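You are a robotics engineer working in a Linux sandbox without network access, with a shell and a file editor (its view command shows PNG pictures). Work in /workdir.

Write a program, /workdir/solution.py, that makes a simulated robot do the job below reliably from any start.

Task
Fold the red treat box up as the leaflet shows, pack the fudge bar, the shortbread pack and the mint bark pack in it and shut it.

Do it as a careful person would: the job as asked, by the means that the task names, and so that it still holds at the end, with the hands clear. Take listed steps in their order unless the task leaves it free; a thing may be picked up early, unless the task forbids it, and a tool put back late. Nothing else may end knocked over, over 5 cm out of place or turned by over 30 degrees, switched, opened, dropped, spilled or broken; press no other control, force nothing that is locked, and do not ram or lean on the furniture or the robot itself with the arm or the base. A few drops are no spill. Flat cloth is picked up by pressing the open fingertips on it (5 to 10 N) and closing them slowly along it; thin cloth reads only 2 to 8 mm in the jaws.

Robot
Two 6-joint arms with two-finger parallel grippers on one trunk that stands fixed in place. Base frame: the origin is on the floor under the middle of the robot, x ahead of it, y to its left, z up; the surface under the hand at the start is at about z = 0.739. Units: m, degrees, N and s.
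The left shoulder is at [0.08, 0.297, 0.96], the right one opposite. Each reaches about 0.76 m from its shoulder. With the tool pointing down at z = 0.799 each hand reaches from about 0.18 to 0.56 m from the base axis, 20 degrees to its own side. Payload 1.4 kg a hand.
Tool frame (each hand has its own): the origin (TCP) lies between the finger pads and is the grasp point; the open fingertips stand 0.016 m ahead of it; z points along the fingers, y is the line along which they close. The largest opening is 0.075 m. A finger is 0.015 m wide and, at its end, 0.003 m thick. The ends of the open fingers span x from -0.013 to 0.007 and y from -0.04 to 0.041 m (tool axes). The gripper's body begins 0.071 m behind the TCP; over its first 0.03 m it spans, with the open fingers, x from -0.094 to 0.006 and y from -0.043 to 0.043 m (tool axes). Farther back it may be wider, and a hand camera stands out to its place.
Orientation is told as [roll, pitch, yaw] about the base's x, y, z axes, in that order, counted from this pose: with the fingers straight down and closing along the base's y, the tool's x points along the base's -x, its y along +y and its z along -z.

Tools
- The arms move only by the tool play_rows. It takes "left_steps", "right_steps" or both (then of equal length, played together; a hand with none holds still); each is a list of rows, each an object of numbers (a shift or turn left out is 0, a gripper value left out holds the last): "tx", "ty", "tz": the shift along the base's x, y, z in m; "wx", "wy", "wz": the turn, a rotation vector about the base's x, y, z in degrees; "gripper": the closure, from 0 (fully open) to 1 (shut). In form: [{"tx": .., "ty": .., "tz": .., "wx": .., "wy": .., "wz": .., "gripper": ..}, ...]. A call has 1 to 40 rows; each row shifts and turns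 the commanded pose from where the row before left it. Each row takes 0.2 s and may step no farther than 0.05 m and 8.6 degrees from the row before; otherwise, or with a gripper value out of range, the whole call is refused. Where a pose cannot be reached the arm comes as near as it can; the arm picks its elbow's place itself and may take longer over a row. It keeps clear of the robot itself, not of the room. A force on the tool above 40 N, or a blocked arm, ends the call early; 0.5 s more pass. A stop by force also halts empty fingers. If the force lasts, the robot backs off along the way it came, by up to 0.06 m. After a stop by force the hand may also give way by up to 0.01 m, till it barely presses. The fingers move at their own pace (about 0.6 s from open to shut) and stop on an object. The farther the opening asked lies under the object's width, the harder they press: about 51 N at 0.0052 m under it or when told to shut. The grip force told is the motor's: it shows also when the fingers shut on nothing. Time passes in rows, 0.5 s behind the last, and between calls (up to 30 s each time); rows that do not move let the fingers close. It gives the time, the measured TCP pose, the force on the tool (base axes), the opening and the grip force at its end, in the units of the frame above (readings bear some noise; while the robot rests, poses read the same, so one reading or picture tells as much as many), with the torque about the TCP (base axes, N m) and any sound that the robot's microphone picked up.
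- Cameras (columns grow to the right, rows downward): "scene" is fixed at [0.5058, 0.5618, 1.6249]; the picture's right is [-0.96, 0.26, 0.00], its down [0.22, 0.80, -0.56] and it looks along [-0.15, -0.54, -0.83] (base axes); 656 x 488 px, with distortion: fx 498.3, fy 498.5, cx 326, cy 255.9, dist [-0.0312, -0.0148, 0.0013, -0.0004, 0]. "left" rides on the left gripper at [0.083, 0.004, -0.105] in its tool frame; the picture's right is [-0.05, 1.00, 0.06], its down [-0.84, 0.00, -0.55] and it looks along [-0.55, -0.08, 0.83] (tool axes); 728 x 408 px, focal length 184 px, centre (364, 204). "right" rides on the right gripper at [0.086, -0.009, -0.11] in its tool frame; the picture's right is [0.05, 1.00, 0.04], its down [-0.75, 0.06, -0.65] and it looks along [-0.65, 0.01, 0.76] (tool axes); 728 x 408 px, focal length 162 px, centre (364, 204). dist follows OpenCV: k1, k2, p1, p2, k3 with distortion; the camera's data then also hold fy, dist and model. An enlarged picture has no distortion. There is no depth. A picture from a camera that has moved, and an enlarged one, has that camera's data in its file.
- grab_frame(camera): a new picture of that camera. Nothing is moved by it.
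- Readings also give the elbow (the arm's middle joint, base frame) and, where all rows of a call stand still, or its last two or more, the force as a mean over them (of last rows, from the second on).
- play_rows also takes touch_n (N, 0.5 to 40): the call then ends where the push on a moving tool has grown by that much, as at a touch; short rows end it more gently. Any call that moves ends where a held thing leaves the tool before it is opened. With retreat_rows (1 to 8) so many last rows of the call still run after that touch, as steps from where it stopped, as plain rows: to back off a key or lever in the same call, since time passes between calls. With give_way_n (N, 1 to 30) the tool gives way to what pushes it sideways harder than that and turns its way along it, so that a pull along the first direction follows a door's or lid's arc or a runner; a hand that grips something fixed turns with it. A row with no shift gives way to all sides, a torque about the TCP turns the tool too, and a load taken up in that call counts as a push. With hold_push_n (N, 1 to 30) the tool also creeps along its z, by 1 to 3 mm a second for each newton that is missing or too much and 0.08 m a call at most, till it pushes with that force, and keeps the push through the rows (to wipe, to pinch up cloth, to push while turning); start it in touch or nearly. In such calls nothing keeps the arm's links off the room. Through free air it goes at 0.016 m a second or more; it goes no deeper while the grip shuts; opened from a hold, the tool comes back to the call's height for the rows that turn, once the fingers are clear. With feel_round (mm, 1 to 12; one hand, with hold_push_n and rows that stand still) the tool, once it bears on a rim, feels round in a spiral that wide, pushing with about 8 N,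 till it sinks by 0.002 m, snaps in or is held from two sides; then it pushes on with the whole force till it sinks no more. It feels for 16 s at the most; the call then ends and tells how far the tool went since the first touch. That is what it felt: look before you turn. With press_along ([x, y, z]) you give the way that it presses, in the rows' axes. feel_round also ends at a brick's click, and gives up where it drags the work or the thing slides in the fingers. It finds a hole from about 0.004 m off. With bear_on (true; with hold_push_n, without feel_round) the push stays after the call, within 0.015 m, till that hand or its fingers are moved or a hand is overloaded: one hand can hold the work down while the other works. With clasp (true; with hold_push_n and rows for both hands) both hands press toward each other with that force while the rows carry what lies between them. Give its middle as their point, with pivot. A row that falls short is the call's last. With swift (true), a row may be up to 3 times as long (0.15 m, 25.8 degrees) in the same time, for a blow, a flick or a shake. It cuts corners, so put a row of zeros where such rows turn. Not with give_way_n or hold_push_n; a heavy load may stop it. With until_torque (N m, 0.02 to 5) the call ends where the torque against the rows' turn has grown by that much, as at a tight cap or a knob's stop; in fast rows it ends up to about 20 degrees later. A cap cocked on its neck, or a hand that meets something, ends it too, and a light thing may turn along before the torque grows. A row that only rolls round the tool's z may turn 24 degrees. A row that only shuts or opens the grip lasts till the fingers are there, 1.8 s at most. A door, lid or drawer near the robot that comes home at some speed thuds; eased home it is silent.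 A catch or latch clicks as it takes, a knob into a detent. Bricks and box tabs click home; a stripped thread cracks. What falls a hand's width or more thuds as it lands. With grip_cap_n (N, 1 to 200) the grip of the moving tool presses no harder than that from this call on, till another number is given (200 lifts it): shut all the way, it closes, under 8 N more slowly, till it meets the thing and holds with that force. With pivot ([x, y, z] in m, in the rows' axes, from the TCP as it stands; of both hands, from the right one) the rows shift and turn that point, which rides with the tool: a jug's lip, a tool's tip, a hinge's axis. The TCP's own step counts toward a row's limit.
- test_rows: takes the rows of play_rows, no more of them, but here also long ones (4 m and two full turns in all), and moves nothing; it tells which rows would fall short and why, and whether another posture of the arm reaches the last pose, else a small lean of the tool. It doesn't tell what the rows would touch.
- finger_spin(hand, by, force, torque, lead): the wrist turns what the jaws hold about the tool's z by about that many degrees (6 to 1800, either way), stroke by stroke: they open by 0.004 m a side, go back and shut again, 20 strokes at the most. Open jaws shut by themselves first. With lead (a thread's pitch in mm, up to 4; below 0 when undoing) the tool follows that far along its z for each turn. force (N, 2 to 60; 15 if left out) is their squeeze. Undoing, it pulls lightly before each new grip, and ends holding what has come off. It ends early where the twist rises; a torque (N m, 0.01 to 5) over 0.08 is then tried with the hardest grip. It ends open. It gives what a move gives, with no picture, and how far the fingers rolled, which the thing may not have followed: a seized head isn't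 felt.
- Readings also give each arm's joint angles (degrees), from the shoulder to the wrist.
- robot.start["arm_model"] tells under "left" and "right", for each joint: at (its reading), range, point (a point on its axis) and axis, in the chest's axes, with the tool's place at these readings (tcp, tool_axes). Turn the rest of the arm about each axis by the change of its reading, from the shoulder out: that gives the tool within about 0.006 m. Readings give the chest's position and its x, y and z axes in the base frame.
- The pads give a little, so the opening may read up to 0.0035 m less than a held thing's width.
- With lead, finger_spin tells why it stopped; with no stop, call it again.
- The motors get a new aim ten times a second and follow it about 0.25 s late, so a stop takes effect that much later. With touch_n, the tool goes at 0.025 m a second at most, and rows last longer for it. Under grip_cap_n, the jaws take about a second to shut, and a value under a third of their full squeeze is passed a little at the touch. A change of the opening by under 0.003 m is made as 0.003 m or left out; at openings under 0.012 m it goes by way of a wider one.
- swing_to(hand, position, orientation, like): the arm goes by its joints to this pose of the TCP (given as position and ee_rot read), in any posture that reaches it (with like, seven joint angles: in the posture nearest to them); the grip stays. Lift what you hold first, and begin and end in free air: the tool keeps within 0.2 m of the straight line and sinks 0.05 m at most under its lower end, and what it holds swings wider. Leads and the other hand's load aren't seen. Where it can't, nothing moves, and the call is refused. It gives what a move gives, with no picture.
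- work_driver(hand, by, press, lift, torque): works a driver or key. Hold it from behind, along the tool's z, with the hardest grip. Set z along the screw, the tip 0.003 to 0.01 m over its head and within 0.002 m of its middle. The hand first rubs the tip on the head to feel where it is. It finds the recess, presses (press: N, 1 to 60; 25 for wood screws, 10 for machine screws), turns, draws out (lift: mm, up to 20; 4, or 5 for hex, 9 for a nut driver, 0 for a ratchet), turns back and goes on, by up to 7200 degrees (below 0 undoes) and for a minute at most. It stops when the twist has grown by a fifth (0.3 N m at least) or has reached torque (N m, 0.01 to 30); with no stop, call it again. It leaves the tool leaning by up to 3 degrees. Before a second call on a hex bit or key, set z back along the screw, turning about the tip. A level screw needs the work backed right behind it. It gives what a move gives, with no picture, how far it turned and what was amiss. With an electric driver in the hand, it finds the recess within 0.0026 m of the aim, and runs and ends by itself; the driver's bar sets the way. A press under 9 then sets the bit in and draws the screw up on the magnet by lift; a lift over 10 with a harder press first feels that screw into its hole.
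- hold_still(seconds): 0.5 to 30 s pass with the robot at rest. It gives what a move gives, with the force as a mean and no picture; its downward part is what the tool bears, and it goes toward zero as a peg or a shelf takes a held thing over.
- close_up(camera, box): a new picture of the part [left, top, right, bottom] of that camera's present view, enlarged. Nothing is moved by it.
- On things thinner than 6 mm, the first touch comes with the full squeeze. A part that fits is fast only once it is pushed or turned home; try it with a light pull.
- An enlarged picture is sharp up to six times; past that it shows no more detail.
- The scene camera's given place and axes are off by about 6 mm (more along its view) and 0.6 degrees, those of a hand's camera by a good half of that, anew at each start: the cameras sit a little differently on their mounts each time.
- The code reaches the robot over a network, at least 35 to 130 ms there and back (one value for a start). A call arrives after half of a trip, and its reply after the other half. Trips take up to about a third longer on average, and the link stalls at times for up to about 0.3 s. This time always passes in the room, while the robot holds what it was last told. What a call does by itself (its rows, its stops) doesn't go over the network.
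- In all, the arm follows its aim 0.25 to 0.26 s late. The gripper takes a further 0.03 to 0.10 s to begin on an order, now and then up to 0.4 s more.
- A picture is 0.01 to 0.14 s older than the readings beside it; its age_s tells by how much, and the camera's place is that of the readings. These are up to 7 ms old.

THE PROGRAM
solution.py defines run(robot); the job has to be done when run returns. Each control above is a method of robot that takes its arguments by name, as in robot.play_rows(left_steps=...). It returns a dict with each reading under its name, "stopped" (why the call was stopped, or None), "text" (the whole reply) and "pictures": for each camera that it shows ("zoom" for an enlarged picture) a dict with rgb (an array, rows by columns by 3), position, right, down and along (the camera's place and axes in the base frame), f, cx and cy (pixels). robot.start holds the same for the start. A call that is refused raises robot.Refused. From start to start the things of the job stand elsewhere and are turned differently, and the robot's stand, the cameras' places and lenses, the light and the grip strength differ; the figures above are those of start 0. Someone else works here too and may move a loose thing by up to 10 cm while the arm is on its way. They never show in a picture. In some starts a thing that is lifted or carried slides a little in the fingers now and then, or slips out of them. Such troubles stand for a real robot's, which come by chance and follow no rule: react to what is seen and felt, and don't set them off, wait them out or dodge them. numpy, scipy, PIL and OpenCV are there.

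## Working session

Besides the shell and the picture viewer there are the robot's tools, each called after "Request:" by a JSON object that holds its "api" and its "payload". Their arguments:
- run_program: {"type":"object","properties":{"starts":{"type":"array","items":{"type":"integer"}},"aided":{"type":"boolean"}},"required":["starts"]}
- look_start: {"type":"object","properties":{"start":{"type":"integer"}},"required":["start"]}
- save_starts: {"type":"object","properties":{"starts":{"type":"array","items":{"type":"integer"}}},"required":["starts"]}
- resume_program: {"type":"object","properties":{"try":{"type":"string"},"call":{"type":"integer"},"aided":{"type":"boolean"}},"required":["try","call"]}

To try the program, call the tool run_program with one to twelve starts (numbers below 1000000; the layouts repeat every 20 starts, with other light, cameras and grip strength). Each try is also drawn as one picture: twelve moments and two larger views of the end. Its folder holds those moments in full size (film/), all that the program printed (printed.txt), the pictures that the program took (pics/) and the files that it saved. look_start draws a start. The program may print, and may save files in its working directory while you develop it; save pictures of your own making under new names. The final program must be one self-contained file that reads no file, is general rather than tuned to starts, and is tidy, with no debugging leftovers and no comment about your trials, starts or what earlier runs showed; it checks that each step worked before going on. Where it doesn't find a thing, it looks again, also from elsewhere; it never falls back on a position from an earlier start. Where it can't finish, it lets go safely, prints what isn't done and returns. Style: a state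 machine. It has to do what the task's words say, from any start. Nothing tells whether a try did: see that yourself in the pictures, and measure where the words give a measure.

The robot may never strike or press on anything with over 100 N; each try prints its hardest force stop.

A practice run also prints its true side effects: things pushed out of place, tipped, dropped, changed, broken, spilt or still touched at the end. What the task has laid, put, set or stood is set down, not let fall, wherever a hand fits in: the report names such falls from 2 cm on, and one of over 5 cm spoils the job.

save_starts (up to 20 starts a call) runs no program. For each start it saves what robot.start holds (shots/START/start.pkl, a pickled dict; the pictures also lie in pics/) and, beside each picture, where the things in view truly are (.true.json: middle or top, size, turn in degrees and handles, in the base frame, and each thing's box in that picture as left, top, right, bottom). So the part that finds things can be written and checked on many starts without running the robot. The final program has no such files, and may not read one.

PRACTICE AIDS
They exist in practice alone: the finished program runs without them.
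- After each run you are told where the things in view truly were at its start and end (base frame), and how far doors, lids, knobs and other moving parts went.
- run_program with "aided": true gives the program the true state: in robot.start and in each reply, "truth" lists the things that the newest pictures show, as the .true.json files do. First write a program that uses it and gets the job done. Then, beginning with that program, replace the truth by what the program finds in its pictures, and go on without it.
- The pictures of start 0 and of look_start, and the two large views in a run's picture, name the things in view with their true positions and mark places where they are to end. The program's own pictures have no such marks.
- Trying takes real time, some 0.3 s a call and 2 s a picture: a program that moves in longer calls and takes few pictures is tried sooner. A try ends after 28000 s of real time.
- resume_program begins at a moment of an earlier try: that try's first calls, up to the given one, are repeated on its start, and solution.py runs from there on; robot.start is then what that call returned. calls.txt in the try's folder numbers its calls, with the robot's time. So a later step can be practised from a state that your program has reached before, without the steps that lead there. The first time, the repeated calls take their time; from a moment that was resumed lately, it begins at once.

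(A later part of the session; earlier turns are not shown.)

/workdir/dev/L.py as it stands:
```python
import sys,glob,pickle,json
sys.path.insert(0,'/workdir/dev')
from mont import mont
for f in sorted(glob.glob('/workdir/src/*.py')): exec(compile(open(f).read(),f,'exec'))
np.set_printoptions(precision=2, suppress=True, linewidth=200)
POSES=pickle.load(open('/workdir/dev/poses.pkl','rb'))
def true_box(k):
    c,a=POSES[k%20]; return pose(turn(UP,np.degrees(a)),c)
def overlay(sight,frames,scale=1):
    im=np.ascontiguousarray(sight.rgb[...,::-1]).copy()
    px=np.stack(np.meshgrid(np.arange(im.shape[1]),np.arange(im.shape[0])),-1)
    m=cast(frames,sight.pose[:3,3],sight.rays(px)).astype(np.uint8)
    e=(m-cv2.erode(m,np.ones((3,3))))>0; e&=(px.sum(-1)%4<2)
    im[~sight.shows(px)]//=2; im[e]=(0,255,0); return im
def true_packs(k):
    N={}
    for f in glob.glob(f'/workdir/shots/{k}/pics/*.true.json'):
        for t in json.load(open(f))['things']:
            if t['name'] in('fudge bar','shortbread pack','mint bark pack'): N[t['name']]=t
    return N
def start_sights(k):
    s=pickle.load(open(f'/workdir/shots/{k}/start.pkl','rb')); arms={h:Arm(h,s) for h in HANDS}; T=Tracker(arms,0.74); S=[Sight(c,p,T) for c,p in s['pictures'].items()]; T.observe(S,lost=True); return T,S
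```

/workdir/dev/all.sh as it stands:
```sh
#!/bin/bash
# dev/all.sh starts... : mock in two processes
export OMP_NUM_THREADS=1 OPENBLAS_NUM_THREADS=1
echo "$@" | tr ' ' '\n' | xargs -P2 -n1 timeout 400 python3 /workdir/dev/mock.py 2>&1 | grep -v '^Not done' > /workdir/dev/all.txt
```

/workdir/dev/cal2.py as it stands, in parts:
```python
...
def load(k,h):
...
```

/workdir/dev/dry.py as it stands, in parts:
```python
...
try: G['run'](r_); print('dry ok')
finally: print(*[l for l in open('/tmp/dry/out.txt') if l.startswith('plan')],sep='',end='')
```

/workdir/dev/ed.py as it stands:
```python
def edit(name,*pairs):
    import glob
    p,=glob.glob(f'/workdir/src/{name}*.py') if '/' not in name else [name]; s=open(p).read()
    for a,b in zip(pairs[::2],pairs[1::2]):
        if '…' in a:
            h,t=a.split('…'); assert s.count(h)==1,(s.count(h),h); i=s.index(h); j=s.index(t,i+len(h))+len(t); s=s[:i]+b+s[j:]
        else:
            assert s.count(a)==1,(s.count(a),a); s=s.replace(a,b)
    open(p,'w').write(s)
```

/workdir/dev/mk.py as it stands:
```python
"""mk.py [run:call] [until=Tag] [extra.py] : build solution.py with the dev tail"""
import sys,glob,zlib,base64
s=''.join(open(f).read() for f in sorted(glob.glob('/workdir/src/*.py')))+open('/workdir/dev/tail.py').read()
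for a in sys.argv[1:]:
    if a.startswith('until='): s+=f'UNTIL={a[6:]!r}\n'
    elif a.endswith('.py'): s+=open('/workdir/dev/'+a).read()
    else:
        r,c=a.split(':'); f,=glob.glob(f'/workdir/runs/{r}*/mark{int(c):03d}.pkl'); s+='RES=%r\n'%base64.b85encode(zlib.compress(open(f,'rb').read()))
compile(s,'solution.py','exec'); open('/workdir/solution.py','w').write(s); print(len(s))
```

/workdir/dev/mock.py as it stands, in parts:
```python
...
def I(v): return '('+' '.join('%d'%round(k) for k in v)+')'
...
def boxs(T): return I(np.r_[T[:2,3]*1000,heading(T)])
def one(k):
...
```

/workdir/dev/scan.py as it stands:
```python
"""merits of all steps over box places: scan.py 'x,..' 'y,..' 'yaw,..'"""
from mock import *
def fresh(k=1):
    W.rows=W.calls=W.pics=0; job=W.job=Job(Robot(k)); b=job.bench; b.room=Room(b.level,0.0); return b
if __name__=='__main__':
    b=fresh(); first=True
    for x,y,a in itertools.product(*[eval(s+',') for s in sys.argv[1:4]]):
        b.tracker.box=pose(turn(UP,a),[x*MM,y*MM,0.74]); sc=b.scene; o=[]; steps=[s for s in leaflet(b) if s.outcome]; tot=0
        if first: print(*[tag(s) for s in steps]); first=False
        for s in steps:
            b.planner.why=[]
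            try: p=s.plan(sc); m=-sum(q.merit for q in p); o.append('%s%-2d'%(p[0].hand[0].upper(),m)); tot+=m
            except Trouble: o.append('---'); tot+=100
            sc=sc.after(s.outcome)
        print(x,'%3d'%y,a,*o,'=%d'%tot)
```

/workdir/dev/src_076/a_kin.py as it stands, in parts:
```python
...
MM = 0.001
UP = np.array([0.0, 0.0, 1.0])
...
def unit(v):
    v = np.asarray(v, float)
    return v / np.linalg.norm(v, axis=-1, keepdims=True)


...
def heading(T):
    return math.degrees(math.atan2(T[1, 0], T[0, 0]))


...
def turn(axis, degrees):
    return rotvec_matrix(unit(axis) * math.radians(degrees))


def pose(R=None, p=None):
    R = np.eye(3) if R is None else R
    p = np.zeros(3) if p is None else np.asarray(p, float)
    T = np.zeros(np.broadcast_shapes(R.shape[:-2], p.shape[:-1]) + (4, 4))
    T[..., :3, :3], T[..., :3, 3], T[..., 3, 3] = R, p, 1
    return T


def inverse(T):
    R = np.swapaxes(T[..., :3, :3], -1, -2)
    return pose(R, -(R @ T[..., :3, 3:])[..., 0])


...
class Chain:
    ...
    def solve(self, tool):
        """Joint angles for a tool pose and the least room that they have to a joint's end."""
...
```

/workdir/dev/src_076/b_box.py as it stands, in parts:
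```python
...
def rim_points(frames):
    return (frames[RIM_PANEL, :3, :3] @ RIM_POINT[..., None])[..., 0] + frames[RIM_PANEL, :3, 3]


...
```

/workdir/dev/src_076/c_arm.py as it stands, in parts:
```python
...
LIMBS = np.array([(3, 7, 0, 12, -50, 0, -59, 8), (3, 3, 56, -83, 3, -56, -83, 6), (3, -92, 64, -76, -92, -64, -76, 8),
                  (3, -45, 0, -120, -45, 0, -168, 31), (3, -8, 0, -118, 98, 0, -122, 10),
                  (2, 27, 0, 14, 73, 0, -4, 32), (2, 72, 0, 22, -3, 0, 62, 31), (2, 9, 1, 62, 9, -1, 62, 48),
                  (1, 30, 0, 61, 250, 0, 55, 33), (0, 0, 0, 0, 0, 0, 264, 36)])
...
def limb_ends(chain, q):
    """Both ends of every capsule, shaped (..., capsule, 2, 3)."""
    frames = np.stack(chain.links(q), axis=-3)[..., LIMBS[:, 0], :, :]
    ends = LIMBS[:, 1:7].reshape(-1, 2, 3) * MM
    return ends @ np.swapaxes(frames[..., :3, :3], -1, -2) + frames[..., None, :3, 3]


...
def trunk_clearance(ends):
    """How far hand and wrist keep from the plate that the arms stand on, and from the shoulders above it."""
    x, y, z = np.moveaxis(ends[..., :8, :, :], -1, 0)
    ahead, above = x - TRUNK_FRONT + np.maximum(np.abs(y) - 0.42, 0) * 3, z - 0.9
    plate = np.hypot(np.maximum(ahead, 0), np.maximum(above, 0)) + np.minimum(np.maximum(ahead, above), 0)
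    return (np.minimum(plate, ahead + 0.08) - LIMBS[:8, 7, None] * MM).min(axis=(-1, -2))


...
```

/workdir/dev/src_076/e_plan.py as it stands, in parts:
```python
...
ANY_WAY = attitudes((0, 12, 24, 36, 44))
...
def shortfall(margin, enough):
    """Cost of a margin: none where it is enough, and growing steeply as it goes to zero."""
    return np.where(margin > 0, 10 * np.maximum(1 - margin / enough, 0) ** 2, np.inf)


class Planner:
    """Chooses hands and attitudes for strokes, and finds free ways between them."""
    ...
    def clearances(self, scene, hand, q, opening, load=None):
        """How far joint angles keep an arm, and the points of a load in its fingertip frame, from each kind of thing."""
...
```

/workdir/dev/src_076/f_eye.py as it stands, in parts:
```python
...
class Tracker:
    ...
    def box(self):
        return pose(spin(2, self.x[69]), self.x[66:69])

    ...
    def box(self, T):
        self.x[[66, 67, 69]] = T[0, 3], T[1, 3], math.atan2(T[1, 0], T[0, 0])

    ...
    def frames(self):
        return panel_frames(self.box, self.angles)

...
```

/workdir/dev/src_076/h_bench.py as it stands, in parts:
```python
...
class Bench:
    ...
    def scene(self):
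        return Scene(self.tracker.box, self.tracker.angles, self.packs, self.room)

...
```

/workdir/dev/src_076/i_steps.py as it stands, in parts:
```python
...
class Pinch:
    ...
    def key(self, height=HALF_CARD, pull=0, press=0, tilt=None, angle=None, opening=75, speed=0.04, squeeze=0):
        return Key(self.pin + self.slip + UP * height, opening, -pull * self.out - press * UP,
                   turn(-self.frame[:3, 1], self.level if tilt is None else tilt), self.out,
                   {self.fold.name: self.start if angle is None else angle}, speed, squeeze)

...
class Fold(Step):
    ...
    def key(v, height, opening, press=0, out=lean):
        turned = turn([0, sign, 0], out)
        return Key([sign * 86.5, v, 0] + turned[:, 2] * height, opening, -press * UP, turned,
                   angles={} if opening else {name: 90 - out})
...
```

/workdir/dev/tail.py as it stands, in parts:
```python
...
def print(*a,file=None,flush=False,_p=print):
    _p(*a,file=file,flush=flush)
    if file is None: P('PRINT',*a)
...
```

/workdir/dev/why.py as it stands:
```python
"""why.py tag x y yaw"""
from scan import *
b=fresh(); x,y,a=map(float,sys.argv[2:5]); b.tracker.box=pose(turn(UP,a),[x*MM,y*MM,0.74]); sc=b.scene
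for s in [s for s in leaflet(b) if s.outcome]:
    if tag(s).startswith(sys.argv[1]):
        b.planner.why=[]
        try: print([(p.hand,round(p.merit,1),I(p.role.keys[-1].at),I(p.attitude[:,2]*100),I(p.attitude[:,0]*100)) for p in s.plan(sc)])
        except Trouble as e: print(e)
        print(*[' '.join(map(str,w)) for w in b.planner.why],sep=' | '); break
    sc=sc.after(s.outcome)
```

View /workdir/runs/076_start1/film.png

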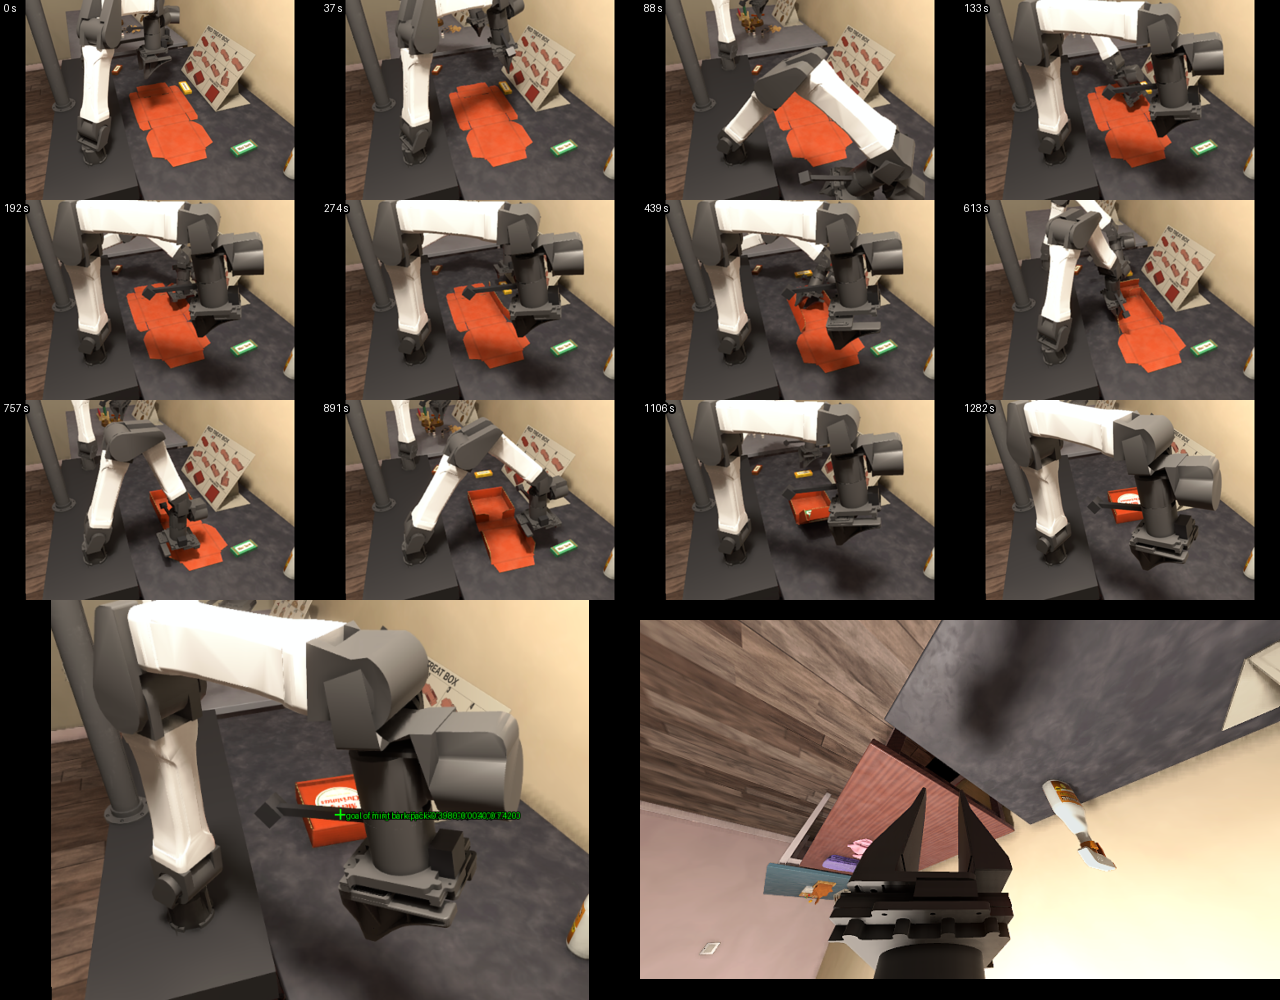

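```bash
cd /workdir && cat > dev/sum.sh <<'EOF'
sed -E -e 's/Fold://g; s/Ear://g; s/SetAs:/^/g; s/Pack://g; s/ (fe|be|w)[+-][LR][0-3](,[LR][0-3])* / /g; s/ (fe|be|w)[+-][LR][0-3](,[LR][0-3])* / /g; s/ (i|f|Lift:|Drag:)[LR][01] / /g; s/ (i|f|Lift:|Drag:)[LR][01] / /g; s/ Stand:.9//; s/ r[0-9]+ c[0-9]+ p[0-9]+//' /workdir/dev/all.txt | cut -c1-330
EOF
chmod +x dev/sum.sh; dev/sum.sh
```

```text
Cannot fold a side wall up: no hand can reach it.
4 FAIL 5s (261 228 -176) [RE  0s] [RE  0s] [RE  0s]
5 OK 28s (341 -85 -24) s+R0 [RE ^mbp ^sp Drag:(395 -60 0) 11s] ^mbpL0 ^spL2 s-R0,R1 Front:R1 w-L0 mbpL0 spL0 fbR6 Shut:L8
3 OK 43s (453 344 159) s-L0 [RE Drag:(395 60 -174) 21s] s+L0 Front:L0 w+R0,R1,R3,R5 mbpL0 spL2 [RE ^fb 0s] ^fbR9 [RE ^fb 0s],R3,R4 fbR7 Shut:R8
7 OK 32s (316 -109 -33) s+R0 [RE ^fb Drag:(382 -35 0) 11s] ^fbL0 s-R0 Front:R0 w-L0 [RE ^mbp 0s] ^mbpR1 mbpR0 [RE ^sp 0s] ^spL7 spL0 fbL7 Shut:L9
9 OK 40s (433 167 -140) s+L0 [RE ^mbp Drag:(421 35 -174) 25s] ^mbpR1 s-L1,L0 Front:L0 w+R3,R5,R6,R7 mbpR0 spL0 [RE ^fb 0s] ^fbL3 fbL6 Shut:R4
8 OK 90s (337 333 1) s+L0,L1,L13 [RE ^mbp Drag:(395 140 0) 46s] ^mbpL1 s-L0 [RE Drag:(408 65 -12) 27s] Front:R1 be-L7 w-L4,L6,L8 [RE Drag:(421 65 6) 2s] Stand:L10 mbpL0 spR9 fbL6 Shut:L7
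10 OK 30s (423 54 151) s+R1 [RE Drag:(382 35 180) 11s] s-L0 Front:L0 w-R0 [RE ^mbp 0s] ^mbpL8 mbpL0 spR0 fbL6 Shut:R2
11 OK 30s (316 21 -12) s+R0 [RE ^mbp Drag:(395 -10 0) 10s] ^mbpL0 s-R0,R1,L1 Front:R0 w-L0 mbpL0 [RE ^sp 0s] ^spR1 spR0 [RE ^fb 0s] ^fbL5 fbL7 Shut:L6
13 OK 30s (382 -120 -5) s+R0 [RE ^fb Drag:(395 -35 0) 10s] ^fbL1 s-R0,R1 Front:R0 w-L0 mbpR0 [RE ^sp 0s] ^spL8 spL0 fbL7 Shut:L3
15 OK 28s (355 -129 15) s+R0,L1 [RE ^fb ^mbp Drag:(395 -10 0) 12s] ^fbL0 ^mbpL1 s-R0,R1 Front:R0 w-L0 mbpL0 spR0 fbL7 Shut:L3
19 FAIL 33s (459 -225 -14) s+R0 [RE ^mbp ^sp ^fb Drag:(395 -60 0) 12s] ^mbpR0 ^spL1 ^fbL7 s-R0,R1 fe-R4 Front:R2 w-L0 !act:the left hand has no free way!,L9 !act:the left hand has no free way!,L9 !act:the left hand has no free way!
```

```bash
cd /workdir/dev; export OMP_NUM_THREADS=1 OPENBLAS_NUM_THREADS=1; python3 why.py Fold:s- 261 228 -176 | tr '|' '\n' | grep 'left (-66 \(0\|55\)'; cat > t.py <<'EOF'
from mock import *
old=Planner.route
def route(s,scene,hand,goal,opening,load=None):
    try: return old(s,scene,hand,goal,opening,load)
    except Trouble:
        q=np.linspace(s.arms[hand].aim,goal,9); print(np.degrees(q[[0,-1]]).round(),(s.clearances(scene,hand,q,opening)*1000).round().T,{n:boxs(T) for n,T in scene.packs.items()}); sys.exit()
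Planner.route=route; one(19)
EOF
python3 t.py
```

```text
left (-66 0 2) (6 0 7 7 7) (13 -22 10 998 573) 
 left (-66 55 2) (5 0 6 6 6) (23 -6 10 998 573) 
 left (-66 0 2) (6 0 7 7 7) (16 -13 11 998 573) 
 left (-66 55 2) (1 0 1 1 1) (23 -14 0 998 573) 
 left (-66 0 2) (6 0 7 7 7) (20 -4 12 998 573) 
 left (-66 55 2) (1 0 1 1 1) (26 -7 0 998 573) 
 left (-66 0 2) (1 0 1 1 1) (20 -11 13 998 573) 
[[-65.   2.  89.  72.  88.  -1.]
 [-13.  46.  98.  46.  48. -18.]] [[278. 247. 215. 182. 150. 118.  87.  57.  26.]
 [357. 318. 262. 206. 150. 100.  66.  54.  39.]
 [106.  58.  -4. -25. -36. -37. -19.   7.  15.]
 [151. 208. 237. 228. 204. 162. 115. 119. 123.]
 [474. 472. 470. 468. 466. 463. 417. 367. 318.]
 [482. 480. 478. 476. 474. 472. 433. 378. 328.]] {'mint bark pack': '(440 -510 151)', 'shortbread pack': '(460 390 -167)', 'fudge bar': '(70 850 -91)'}
```

```bash
cd /workdir && cat > dev/t.py <<'EOF'
from scan import *
b=fresh(1); E=[]
for h,o,To,T1,T2,r in pickle.load(open(glob.glob('/workdir/runs/*/D.pkl')[-1],'rb')):
    m=re.match(h+r" hand would fall short: row 3 \(row 3: the arm would meet the (robot's body); short by ([\d.]+) m and 0.0",r['text'])
    if m:
        T=T2.copy(); T[:3,3]+=unit((T1-T2)[:3,3])*float(m[2]); c=b.arms[h].chain; E.append(limb_ends(c,c.solve(T)[0]))
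E=np.array(E); p=E[:,:8]; dx,dz=p[...,0]-.172,p[...,2]-.89
C=((np.hypot(np.maximum(dx,0),np.maximum(dz,0))+np.minimum(np.maximum(dx,dz),0)-LIMBS[:8,7,None]*MM)*1000).reshape(len(E),-1)
for i in sorted(set(C.argmin(1))):
    m=C.argmin(1)==i; j=np.flatnonzero(m)[C[m,i].argmax()]; print(i//2,i%2,m.sum(),I(np.percentile(C[m,i],[0,25,50,75,100])),I(p.reshape(len(E),-1,3)[j,i]*1000))
EOF
cd dev; python3 t.py
```

```text
0 0 11 (-20 -10 -5 6 13) (193 -94 818)
1 0 25 (-19 -13 -6 -3 12) (153 15 908)
1 1 21 (-15 -12 -3 4 15) (165 126 911)
2 0 10 (-21 -18 -14 -13 16) (153 25 914)
2 1 6 (-18 -16 -15 -11 8) (142 230 906)
3 1 1 (-20 -20 -20 -20 -20) (164 -31 901)
4 1 21 (-28 -19 -15 -10 11) (138 234 911)
```

```bash
cd /workdir/dev && python3 - <<'EOF'
from ed import edit
edit('c',"TRUNK_FRONT = 0.172","TRUNK_FRONT = 0.162","* 3, z - 0.9\n","* 3, z - 0.905\n","ahead + 0.08)","ahead + 0.07)")
edit('f',"TRUNK_FRONT + 0.008","TRUNK_FRONT + 0.018")
edit('e',"trunk_clearance(ends) + 0.008]","trunk_clearance(ends) - 0.002]")
edit('i',"""            costs = (shortfall(np.min(gaps, axis=0) - 0.025, 0.025) + 30 * np.maximum(np.abs(radius - 0.4) - 0.07, 0)
                     + 4 * np.linalg.norm(spots - self.origin, axis=1))
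""","""            costs = (shortfall(np.min(gaps, axis=0) - 0.025, 0.025) + 30 * np.maximum(np.abs(radius - 0.4) - 0.07, 0)
                     + shortfall(1.2 - np.abs(azimuth), 0.6) + 6 * np.linalg.norm(spots - self.origin, axis=1))
""",
"""        moved = inverse(planned) @ bench.packs[self.name]
        if np.linalg.norm(moved[:2, 3]) > 0.004 or abs(moved[1, 0]) > 0.06:
            raise Outdated
""","""        shift = (bench.packs[self.name] - planned)[:3, 3] @ bench.tracker.box[:3, :3] * [1, 1, 0] / MM
        twist = (heading(bench.packs[self.name]) - heading(planned) + 90) % 180 - 90
        if np.linalg.norm(shift) > 12 or abs(twist) > 5:
            raise Outdated
        keys = [key._replace(at=key.at + shift, turned=turn(UP, twist)) for key in keys[:4]] + keys[4:]
""")
edit('h',"""        tips = pose(random.choice(ANY_WAY, count), places)
""","""        remote = KDTree(rim_points(self.tracker.frames())[:, :2]).query(places[:, :2])[0]
        tips = pose(random.choice(ANY_WAY, count), places)[remote < places[:, 2] - self.level]
""")
EOF
cd ..; dev/all.sh 4 19; dev/sum.sh; python3 dev/mk.py
```

```text
4 OK 28s (261 228 -176) [RE  0s] s-L26,L34 [RE ^fb Drag:(395 10 180) 11s] ^fbR3 [RE Drag:(395 10 180) 0s] Drag:R3 s-L0 s+L0,L1 Front:L0 w-R0 mbpL0 spL0 fbR7 Shut:R7
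19 OK 39s (459 -225 -14) s+R0 [RE ^mbp ^sp ^fb Drag:(395 -60 0) 13s] ^mbpR0 ^spL2 ^fbL10 s-R0,R1 Front:R2 w-L0 !act:the left hand has no free way!,L9 !act:the left hand has no free way!,L9 mbpR0 spL1 [RE ^fb 0s] ^fbL3 fbL7 Shut:L3
121186
```

Request:
{"api": "run_program", "payload": {"starts": [4,19,8,7], "aided": true}}

```text
start 4: the program ran to its end; ended at 321 s after 196 calls; force stops 0; side effects: none; picture: runs/077_start4/film.png
truly, at the start (base frame, m): red treat box middle [0.259, 0.23, 0.734], turned -177.0 degrees; fudge bar middle [0.383, -0.27, 0.743], turned -125.0 degrees; red treat box inside top [0.26, 0.229, 0.735], turned -177.0 degrees; shortbread pack middle [0.332, 0.585, 0.742], turned 92.0 degrees; mint bark pack middle [0.232, 0.583, 0.742], turned -10.0 degrees; red treat box lid middle [0.273, 0.003, 0.734], turned to 0.0 degrees (shut 90.0, open 0.0); red treat box back wall middle [0.266, 0.114, 0.734], turned to -0.0 degrees (shut 90.0, open 0.0); red treat box right lid wing middle [0.172, -0.006, 0.734], turned to 0.0 degrees (shut 90.0, open 0.0); red treat box left lid wing middle [0.374, 0.006, 0.734], turned to 0.0 degrees (shut 90.0, open 0.0); red treat box lid flap middle [0.28, -0.103, 0.734], turned to 0.0 degrees (shut 90.0, open 0.0); red treat box right back ear middle [0.156, 0.108, 0.734], turned to 0.0 degrees (shut 90.0, open 0.0); red treat box left back ear middle [0.377, 0.121, 0.734], turned to 0.0 degrees (shut 90.0, open 0.0); red treat box right side middle [0.149, 0.224, 0.734], turned to 0.0 degrees (shut 90.0, open 0.0); red treat box inner wall middle [0.249, 0.402, 0.734], turned to 0.0 degrees (shut 90.0, open 0.0); red treat box left side middle [0.37, 0.237, 0.734],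 turned to 0.0 degrees (shut 90.0, open 0.0); red treat box wall top middle [0.251, 0.374, 0.734], turned to -0.0 degrees (shut 90.0, open 0.0)
truly, at the end (base frame, m): red treat box middle [0.26, 0.23, 0.734], turned -177.0 degrees; fudge bar middle [0.383, -0.27, 0.743], turned -125.0 degrees; red treat box inside top [0.26, 0.228, 0.735], turned -177.0 degrees; shortbread pack middle [0.332, 0.585, 0.742], turned 92.0 degrees; mint bark pack middle [0.232, 0.583, 0.742], turned -10.0 degrees; red treat box inner wall middle [0.251, 0.401, 0.734], turned to -0.0 degrees (shut 90.0, open 0.0); red treat box wall top middle [0.252, 0.374, 0.734], turned to -0.0 degrees (shut 90.0, open 0.0); red treat box left front ear middle [0.345, 0.352, 0.758], turned to -0.3 degrees (shut 90.0, open 0.0); red treat box front wall middle [0.254, 0.346, 0.734], turned to 0.0 degrees (shut 90.0, open 0.0); red treat box right front ear middle [0.143, 0.341, 0.734], turned to 0.0 degrees (shut 90.0, open 0.0); red treat box left side middle [0.351, 0.234, 0.758], turned to 78.7 degrees (shut 90.0, open 0.0); red treat box right side middle [0.149, 0.224, 0.734], turned to 0.0 degrees (shut 90.0, open 0.0)
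truly, parts that move: red treat box lid turns from 90 (shut) to 0 (open) degrees: 0 at the start, -0.1 to 0 on the way, -0.1 at the end; red treat box back wall turns from 90 (shut) to 0 (open) degrees: -0 at the start, -0 to 0.1 on the way, 0.1 at the end; red treat box right lid wing turns from 90 (shut) to 0 (open) degrees: 0 at the start, 0 to 0 on the way, -0 at the end; red treat box left lid wing turns from 90 (shut) to 0 (open) degrees: 0 at the start, 0 to 0 on the way, 0 at the end; red treat box lid flap turns from 90 (shut) to 0 (open) degrees: 0 at the start, 0 to 0 on the way, 0 at the end; red treat box right back ear turns from 90 (shut) to 0 (open) degrees: 0 at the start, 0 to 0 on the way, 0 at the end; red treat box left back ear turns from 90 (shut) to 0 (open) degrees: 0 at the start, -16 to 0 on the way, -0.6 at the end; red treat box right side turns from 90 (shut) to 0 (open) degrees: 0 at the start, 0 to 0 on the way, 0 at the end
Not done: fold a side wall up; fold a side wall up; fold a front ear in; fold a front ear in; ease the inner wall off the table; raise the front wall and roll the inner wall over; fold a back ear in; fold a back ear in; fold a lid wing up; fold a lid wing up; fold the lid flap up; crease the back wall; raise the back wall; pack the mint bark pack; pack the shortbread pack; pack the fudge bar; shut the lid

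start 19: the program ran to its end; ended at 1353 s after 753 calls; force stops 0; side effects: none; picture: runs/077_start19/film.png
truly, at the start (base frame, m): red treat box middle [0.467, -0.215, 0.736], turned -15.0 degrees; fudge bar middle [0.341, 0.299, 0.745], turned -21.0 degrees; red treat box inside top [0.467, -0.213, 0.738], turned -15.0 degrees; shortbread pack middle [0.548, 0.251, 0.745], turned -60.0 degrees; mint bark pack middle [0.514, -0.472, 0.745], turned 100.0 degrees; red treat box left side middle [0.359, -0.187, 0.736], turned to 0.0 degrees (shut 90.0, open 0.0); red treat box left front ear middle [0.33, -0.301, 0.736], turned to -0.0 degrees (shut 90.0, open 0.0); red treat box left lid wing middle [0.427, 0.034, 0.736], turned to 0.0 degrees (shut 90.0, open 0.0); red treat box left back ear middle [0.388, -0.075, 0.736], turned to 0.0 degrees (shut 90.0, open 0.0); red treat box front wall middle [0.437, -0.327, 0.736], turned to -0.0 degrees (shut 90.0, open 0.0); red treat box wall top middle [0.43, -0.354, 0.736], turned to -0.0 degrees (shut 90.0, open 0.0); red treat box back wall middle [0.496, -0.102, 0.736], turned to -0.0 degrees (shut 90.0, open 0.0); red treat box inner wall middle [0.423, -0.381, 0.736], turned to 0.0 degrees (shut 90.0, open 0.0); red treat box lid middle [0.524, 0.005, 0.736], turned to 0.0 degrees (shut 90.0, open 0.0); red treat box lid flap middle [0.551, 0.108, 0.736], turned to 0.0 degrees (shut 90.0, open 0.0); red treat box right side middle [0.574, -0.243, 0.736], turned to 0.0 degrees (shut 90.0, open 0.0)
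truly, at the end (base frame, m): red treat box middle [0.421, -0.04, 0.736], turned 2.0 degrees; pan spray can middle [0.338, 0.445, 0.831], turned -124.0 degrees; spray bottle middle [0.6, 0.427, 0.87], turned -91.0 degrees; red treat box wall top middle [0.425, -0.129, 0.785], turned to 87.7 degrees (shut 90.0, open 0.0); red treat box left front ear middle [0.368, -0.131, 0.761], turned to 89.6 degrees (shut 90.0, open 0.0); red treat box front wall middle [0.425, -0.132, 0.761], turned to 89.4 degrees (shut 90.0, open 0.0); red treat box inner wall middle [0.425, -0.125, 0.761], turned to 91.4 degrees (shut 90.0, open 0.0)
truly, parts that move: red treat box left side turns from 90 (shut) to 0 (open) degrees: 0 at the start, 0 to 151.9 on the way, 89.6 at the end; red treat box left front ear turns from 90 (shut) to 0 (open) degrees: -0 at the start, -39.7 to 168.2 on the way, 89.6 at the end; red treat box left lid wing turns from 90 (shut) to 0 (open) degrees: 0 at the start, 0 to 166 on the way, 89.7 at the end; red treat box left back ear turns from 90 (shut) to 0 (open) degrees: 0 at the start, -40.1 to 163.9 on the way, 89.4 at the end; red treat box front wall turns from 90 (shut) to 0 (open) degrees: -0 at the start, -0.1 to 90.6 on the way, 89.4 at the end; red treat box wall top turns from 90 (shut) to 0 (open) degrees: -0 at the start, -0 to 89.3 on the way, 87.7 at the end; red treat box back wall turns from 90 (shut) to 0 (open) degrees: -0 at the start, -0.2 to 90.2 on the way, 87.6 at the end; red treat box inner wall turns from 90 (shut) to 0 (open) degrees: 0 at the start, 0 to 126 on the way, 91.4 at the end
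Setback in act: the left hand has no free way.

start 8: the program ran to its end; ended at 1442 s after 769 calls; force stops 2, the hardest at 48 N; side effects: none; picture: runs/077_start8/film.png
truly, at the start (base frame, m): red treat box middle [0.336, 0.338, 0.749], turned 1.0 degrees; fudge bar middle [0.088, 0.683, 0.758], turned -60.0 degrees; red treat box inside top [0.336, 0.34, 0.751], turned 1.0 degrees; shortbread pack middle [0.704, -0.086, 0.758], turned 37.0 degrees; mint bark pack middle [0.372, 0.757, 0.758], turned 93.0 degrees; red treat box left lid wing middle [0.233, 0.568, 0.749], turned to 0.0 degrees (shut 90.0, open 0.0); red treat box lid flap middle [0.333, 0.672, 0.749], turned to 0.0 degrees (shut 90.0, open 0.0); red treat box lid middle [0.334, 0.566, 0.749], turned to 0.0 degrees (shut 90.0, open 0.0); red treat box left back ear middle [0.224, 0.453, 0.749], turned to 0.0 degrees (shut 90.0, open 0.0); red treat box inner wall middle [0.338, 0.167, 0.749], turned to 0.0 degrees (shut 90.0, open 0.0); red treat box wall top middle [0.337, 0.194, 0.749], turned to -0.0 degrees (shut 90.0, open 0.0); red treat box back wall middle [0.335, 0.455, 0.749], turned to -0.0 degrees (shut 90.0, open 0.0); red treat box left front ear middle [0.226, 0.22, 0.749], turned to -0.0 degrees (shut 90.0, open 0.0); red treat box front wall middle [0.337, 0.222, 0.749], turned to -0.0 degrees (shut 90.0, open 0.0); red treat box right lid wing middle [0.435, 0.57, 0.749], turned to 0.0 degrees (shut 90.0, open 0.0); red treat box left side middle [0.225, 0.337, 0.749], turned to 0.0 degrees (shut 90.0, open 0.0)
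truly, at the end (base frame, m): red treat box middle [0.427, 0.08, 0.749], turned 4.0 degrees; fudge bar middle [0.43, 0.032, 0.761], turned -176.0 degrees; shortbread pack middle [0.428, 0.078, 0.761], turned 6.0 degrees; red treat box lid middle [0.422, 0.151, 0.866], turned to 60.9 degrees (shut 90.0, open 0.0); red treat box left lid wing middle [0.339, 0.127, 0.859], turned to 84.3 degrees (shut 90.0, open 0.0)
truly, parts that move: red treat box left lid wing turns from 90 (shut) to 0 (open) degrees: 0 at the start, 0 to 164.5 on the way, 84.3 at the end; red treat box lid flap turns from 90 (shut) to 0 (open) degrees: 0 at the start, -11.1 to 94.7 on the way, 5.6 at the end; red treat box lid turns from 90 (shut) to 0 (open) degrees: 0 at the start, -1.5 to 91.9 on the way, 60.9 at the end; red treat box left back ear turns from 90 (shut) to 0 (open) degrees: 0 at the start, -50.3 to 166.5 on the way, 87.3 at the end; red treat box inner wall turns from 90 (shut) to 0 (open) degrees: 0 at the start, 0 to 107.6 on the way, 89.7 at the end; red treat box wall top turns from 90 (shut) to 0 (open) degrees: -0 at the start, -0 to 97.7 on the way, 89.5 at the end; red treat box back wall turns from 90 (shut) to 0 (open) degrees: -0 at the start, -0.6 to 90.4 on the way, 60.3 at the end; red treat box left front ear turns from 90 (shut) to 0 (open) degrees: -0 at the start, -49.9 to 161.5 on the way, 89.6 at the end
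Setback in act: a hand fell short of its path.
Setback in act: a hand fell short of its path.
Not done: shut the lid

start 7: the program ran to its end; ended at 508 s after 308 calls; force stops 0; side effects: none; picture: runs/077_start7/film.png
truly, at the start (base frame, m): red treat box middle [0.323, -0.112, 0.736], turned -33.0 degrees; fudge bar middle [0.367, 0.24, 0.745], turned -141.0 degrees; red treat box inside top [0.324, -0.11, 0.738], turned -33.0 degrees; shortbread pack middle [0.691, 0.205, 0.745], turned 79.0 degrees; mint bark pack middle [0.268, -0.46, 0.745], turned 151.0 degrees; red treat box left back ear middle [0.293, 0.046, 0.736], turned to 0.0 degrees (shut 90.0, open 0.0); red treat box right side middle [0.416, -0.172, 0.736], turned to 0.0 degrees (shut 90.0, open 0.0); red treat box right front ear middle [0.352, -0.271, 0.736], turned to -0.0 degrees (shut 90.0, open 0.0); red treat box front wall middle [0.26, -0.209, 0.736], turned to -0.0 degrees (shut 90.0, open 0.0); red treat box left side middle [0.23, -0.051, 0.736], turned to 0.0 degrees (shut 90.0, open 0.0); red treat box wall top middle [0.244, -0.232, 0.736], turned to -0.0 degrees (shut 90.0, open 0.0); red treat box back wall middle [0.387, -0.014, 0.736], turned to -0.0 degrees (shut 90.0, open 0.0); red treat box left lid wing middle [0.364, 0.137, 0.736], turned to 0.0 degrees (shut 90.0, open 0.0); red treat box inner wall middle [0.229, -0.255, 0.736], turned to 0.0 degrees (shut 90.0, open 0.0); red treat box right back ear middle [0.479, -0.075, 0.736], turned to 0.0 degrees (shut 90.0, open 0.0); red treat box lid middle [0.447, 0.079, 0.736], turned to 0.0 degrees (shut 90.0, open 0.0)
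truly, at the end (base frame, m): red treat box middle [0.391, -0.04, 0.736], turned -2.0 degrees; fudge bar middle [0.379, 0.412, 0.745], turned -161.0 degrees; red treat box inside top [0.391, -0.038, 0.738], turned -2.0 degrees; shortbread pack middle [0.691, 0.205, 0.745], turned 79.0 degrees; mint bark pack middle [0.268, -0.46, 0.745], turned 151.0 degrees; powdered sugar canister middle [0.575, -0.516, 0.835], turned -34.0 degrees; red treat box lid flap middle [0.401, 0.294, 0.736], turned to 0.0 degrees (shut 90.0, open 0.0); red treat box left lid wing middle [0.297, 0.194, 0.736], turned to 0.0 degrees (shut 90.0, open 0.0); red treat box inner wall middle [0.386, -0.211, 0.736], turned to -0.0 degrees (shut 90.0, open 0.0)
truly, parts that move: red treat box left back ear turns from 90 (shut) to 0 (open) degrees: 0 at the start, -19.7 to 0.3 on the way, -4 at the end; red treat box right side turns from 90 (shut) to 0 (open) degrees: 0 at the start, 0 to 149.7 on the way, 85.8 at the end; red treat box right front ear turns from 90 (shut) to 0 (open) degrees: -0 at the start, -31.3 to -0 on the way, -10.9 at the end; red treat box front wall turns from 90 (shut) to 0 (open) degrees: -0 at the start, -0 to 0.4 on the way, 0 at the end; red treat box left side turns from 90 (shut) to 0 (open) degrees: 0 at the start, 0 to 145.4 on the way, 79 at the end; red treat box wall top turns from 90 (shut) to 0 (open) degrees: -0 at the start, -0 to -0 on the way, -0 at the end; red treat box back wall turns from 90 (shut) to 0 (open) degrees: -0 at the start, -0 to 0.1 on the way, -0 at the end; red treat box left lid wing turns from 90 (shut) to 0 (open) degrees: 0 at the start, 0 to 0 on the way, 0 at the end
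Not done: fold a side wall up; fold a front ear in; fold a front ear in; ease the inner wall off the table; raise the front wall and roll the inner wall over; fold a back ear in; fold a back ear in; fold a lid wing up; fold a lid wing up; fold the lid flap up; crease the back wall; raise the back wall; pack the mint bark pack; pack the shortbread pack; pack the fudge bar; shut the lid
```

```bash
cd /workdir && cat > dev/brief.py <<'EOF'
"""brief.py run-prefix : one compact line per try"""
import sys,glob,re
for d in sorted(sum([glob.glob(f'/workdir/runs/{a}*') for a in sys.argv[1:]],[])):
    o=[]; last=None
    for l in open(d+'/out.txt'):
        w=l.split()
        if w[0]=='ACT':
            t=w[3].replace(':_','').replace('Fold:','').replace('Ear:','').replace('SetAside:','^').replace('Pack:','')
            if t!=last: o.append(f'|{w[1]} {t}')
            last=t
        elif w[0]=='look' and last:
            m=re.search(r' '+re.escape(last)+r'~(-?\d+)/(-?\d+)',l); sh=[float(x) for x in w[3:7] if re.fullmatch(r'\d\.\d\d',x)]
            if max(sh)<=0.6: o.append('NOFIT')
            elif m: o.append(m[2] if abs(int(m[1])-int(m[2]))<6 else f'{m[1]}/{m[2]}')
            elif last in('Shut','Front'): o+=[x for x in w if '~' in x and abs(eval(re.search(r'~(-?\d+/-?\d+)',x)[1].replace('/','-')))>7]
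        elif w[0]=='PRINT': o.append('['+l[6:90].strip().replace('Setback in ','')+']')
        elif w[0]=='NOTE': o+=['clk']*l.count('click')+['F40']*('limit' in l)+['OOR']*('reach' in l)+['THUD']*('thud' in l)
        elif w[0]=='CRASH': o.append(l[-330:])
        elif w[0]=='END': o+=w[:3]+[x for x in w[3:] if abs(int(x.split('=')[1])-90)>3]
    print(d[14:],*o,'\n')
EOF
python3 dev/brief.py 077 | cut -c1-1500
```

```text
077_start19 |80 side+ 12 18 29 37 61 81 86 |165 ^mbp |184 ^sp |204 ^fb |223 Drag |236 side- 21 33 63 80 87 |309 fe+ -12 85 |332 fe- 87 |355 inner 6 9 |382 Front clk clk |420 be+ 83 |443 be- 85 |466 wing+ 19 39 84 90 |513 wing- 27 65 89 93 |567 flap 28 56 |593 Lift |616 Stand [act: the left hand has no free way.] |650 mbp |673 sp |698 fb |718 Shut END 753 t1352 lid=95 flap=85 be+=84 

077_start4 |80 side- 12 20 30/24 37/29 47 54 57 59 79 [Not done: fold a side wall up; fold a side wall up; fold a front ear in; fold a fron] END 196 t320 lid=-0 back=0 wing+=-0 wing-=0 flap=0 be+=0 be-=-1 side+=0 inner=-0 side-=79 top=-0 front=0 fe+=0 fe-=-0 

077_start7 |81 side+ 17 32 61 82 86 |148 ^fb |169 Drag |182 side- 0 0 0 0 21 21 30 37 37 60 79 [Not done: fold a side wall up; fold a front ear in; fold a front ear in; ease the in] END 308 t507 be-=-4 side+=86 fe+=-11 front=0 side-=79 top=-0 back=-0 wing-=0 inner=-0 be+=-11 lid=-0 fe-=-4 wing+=0 flap=0 

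077_start8 |81 side+ 13 21/15 29 58 77 86 |163 ^mbp |185 Drag |196 side- 23 33 64 81 89 |264 fe+ 81 |286 fe- 83 |309 inner 6 |327 ^mbp |346 Drag |357 Front be-~-12/-2* clk clk |394 be+ 83 |417 be- 86 |440 wing+ 14 14 38 90 94 |496 wing- 26 63 90 |539 flap 20/26 26 48 |570 Lift |593 Drag |604 Stand |623 mbp |644 sp |667 fb |690 Shut back~50/84? F40 [act: a hand fell short of its path.] F40 [act: a hand fell short of its path.] [Not done: shut the lid] END 769 t1441 wing-=84 flap=6 lid=61 back=60 wing+=86 
```

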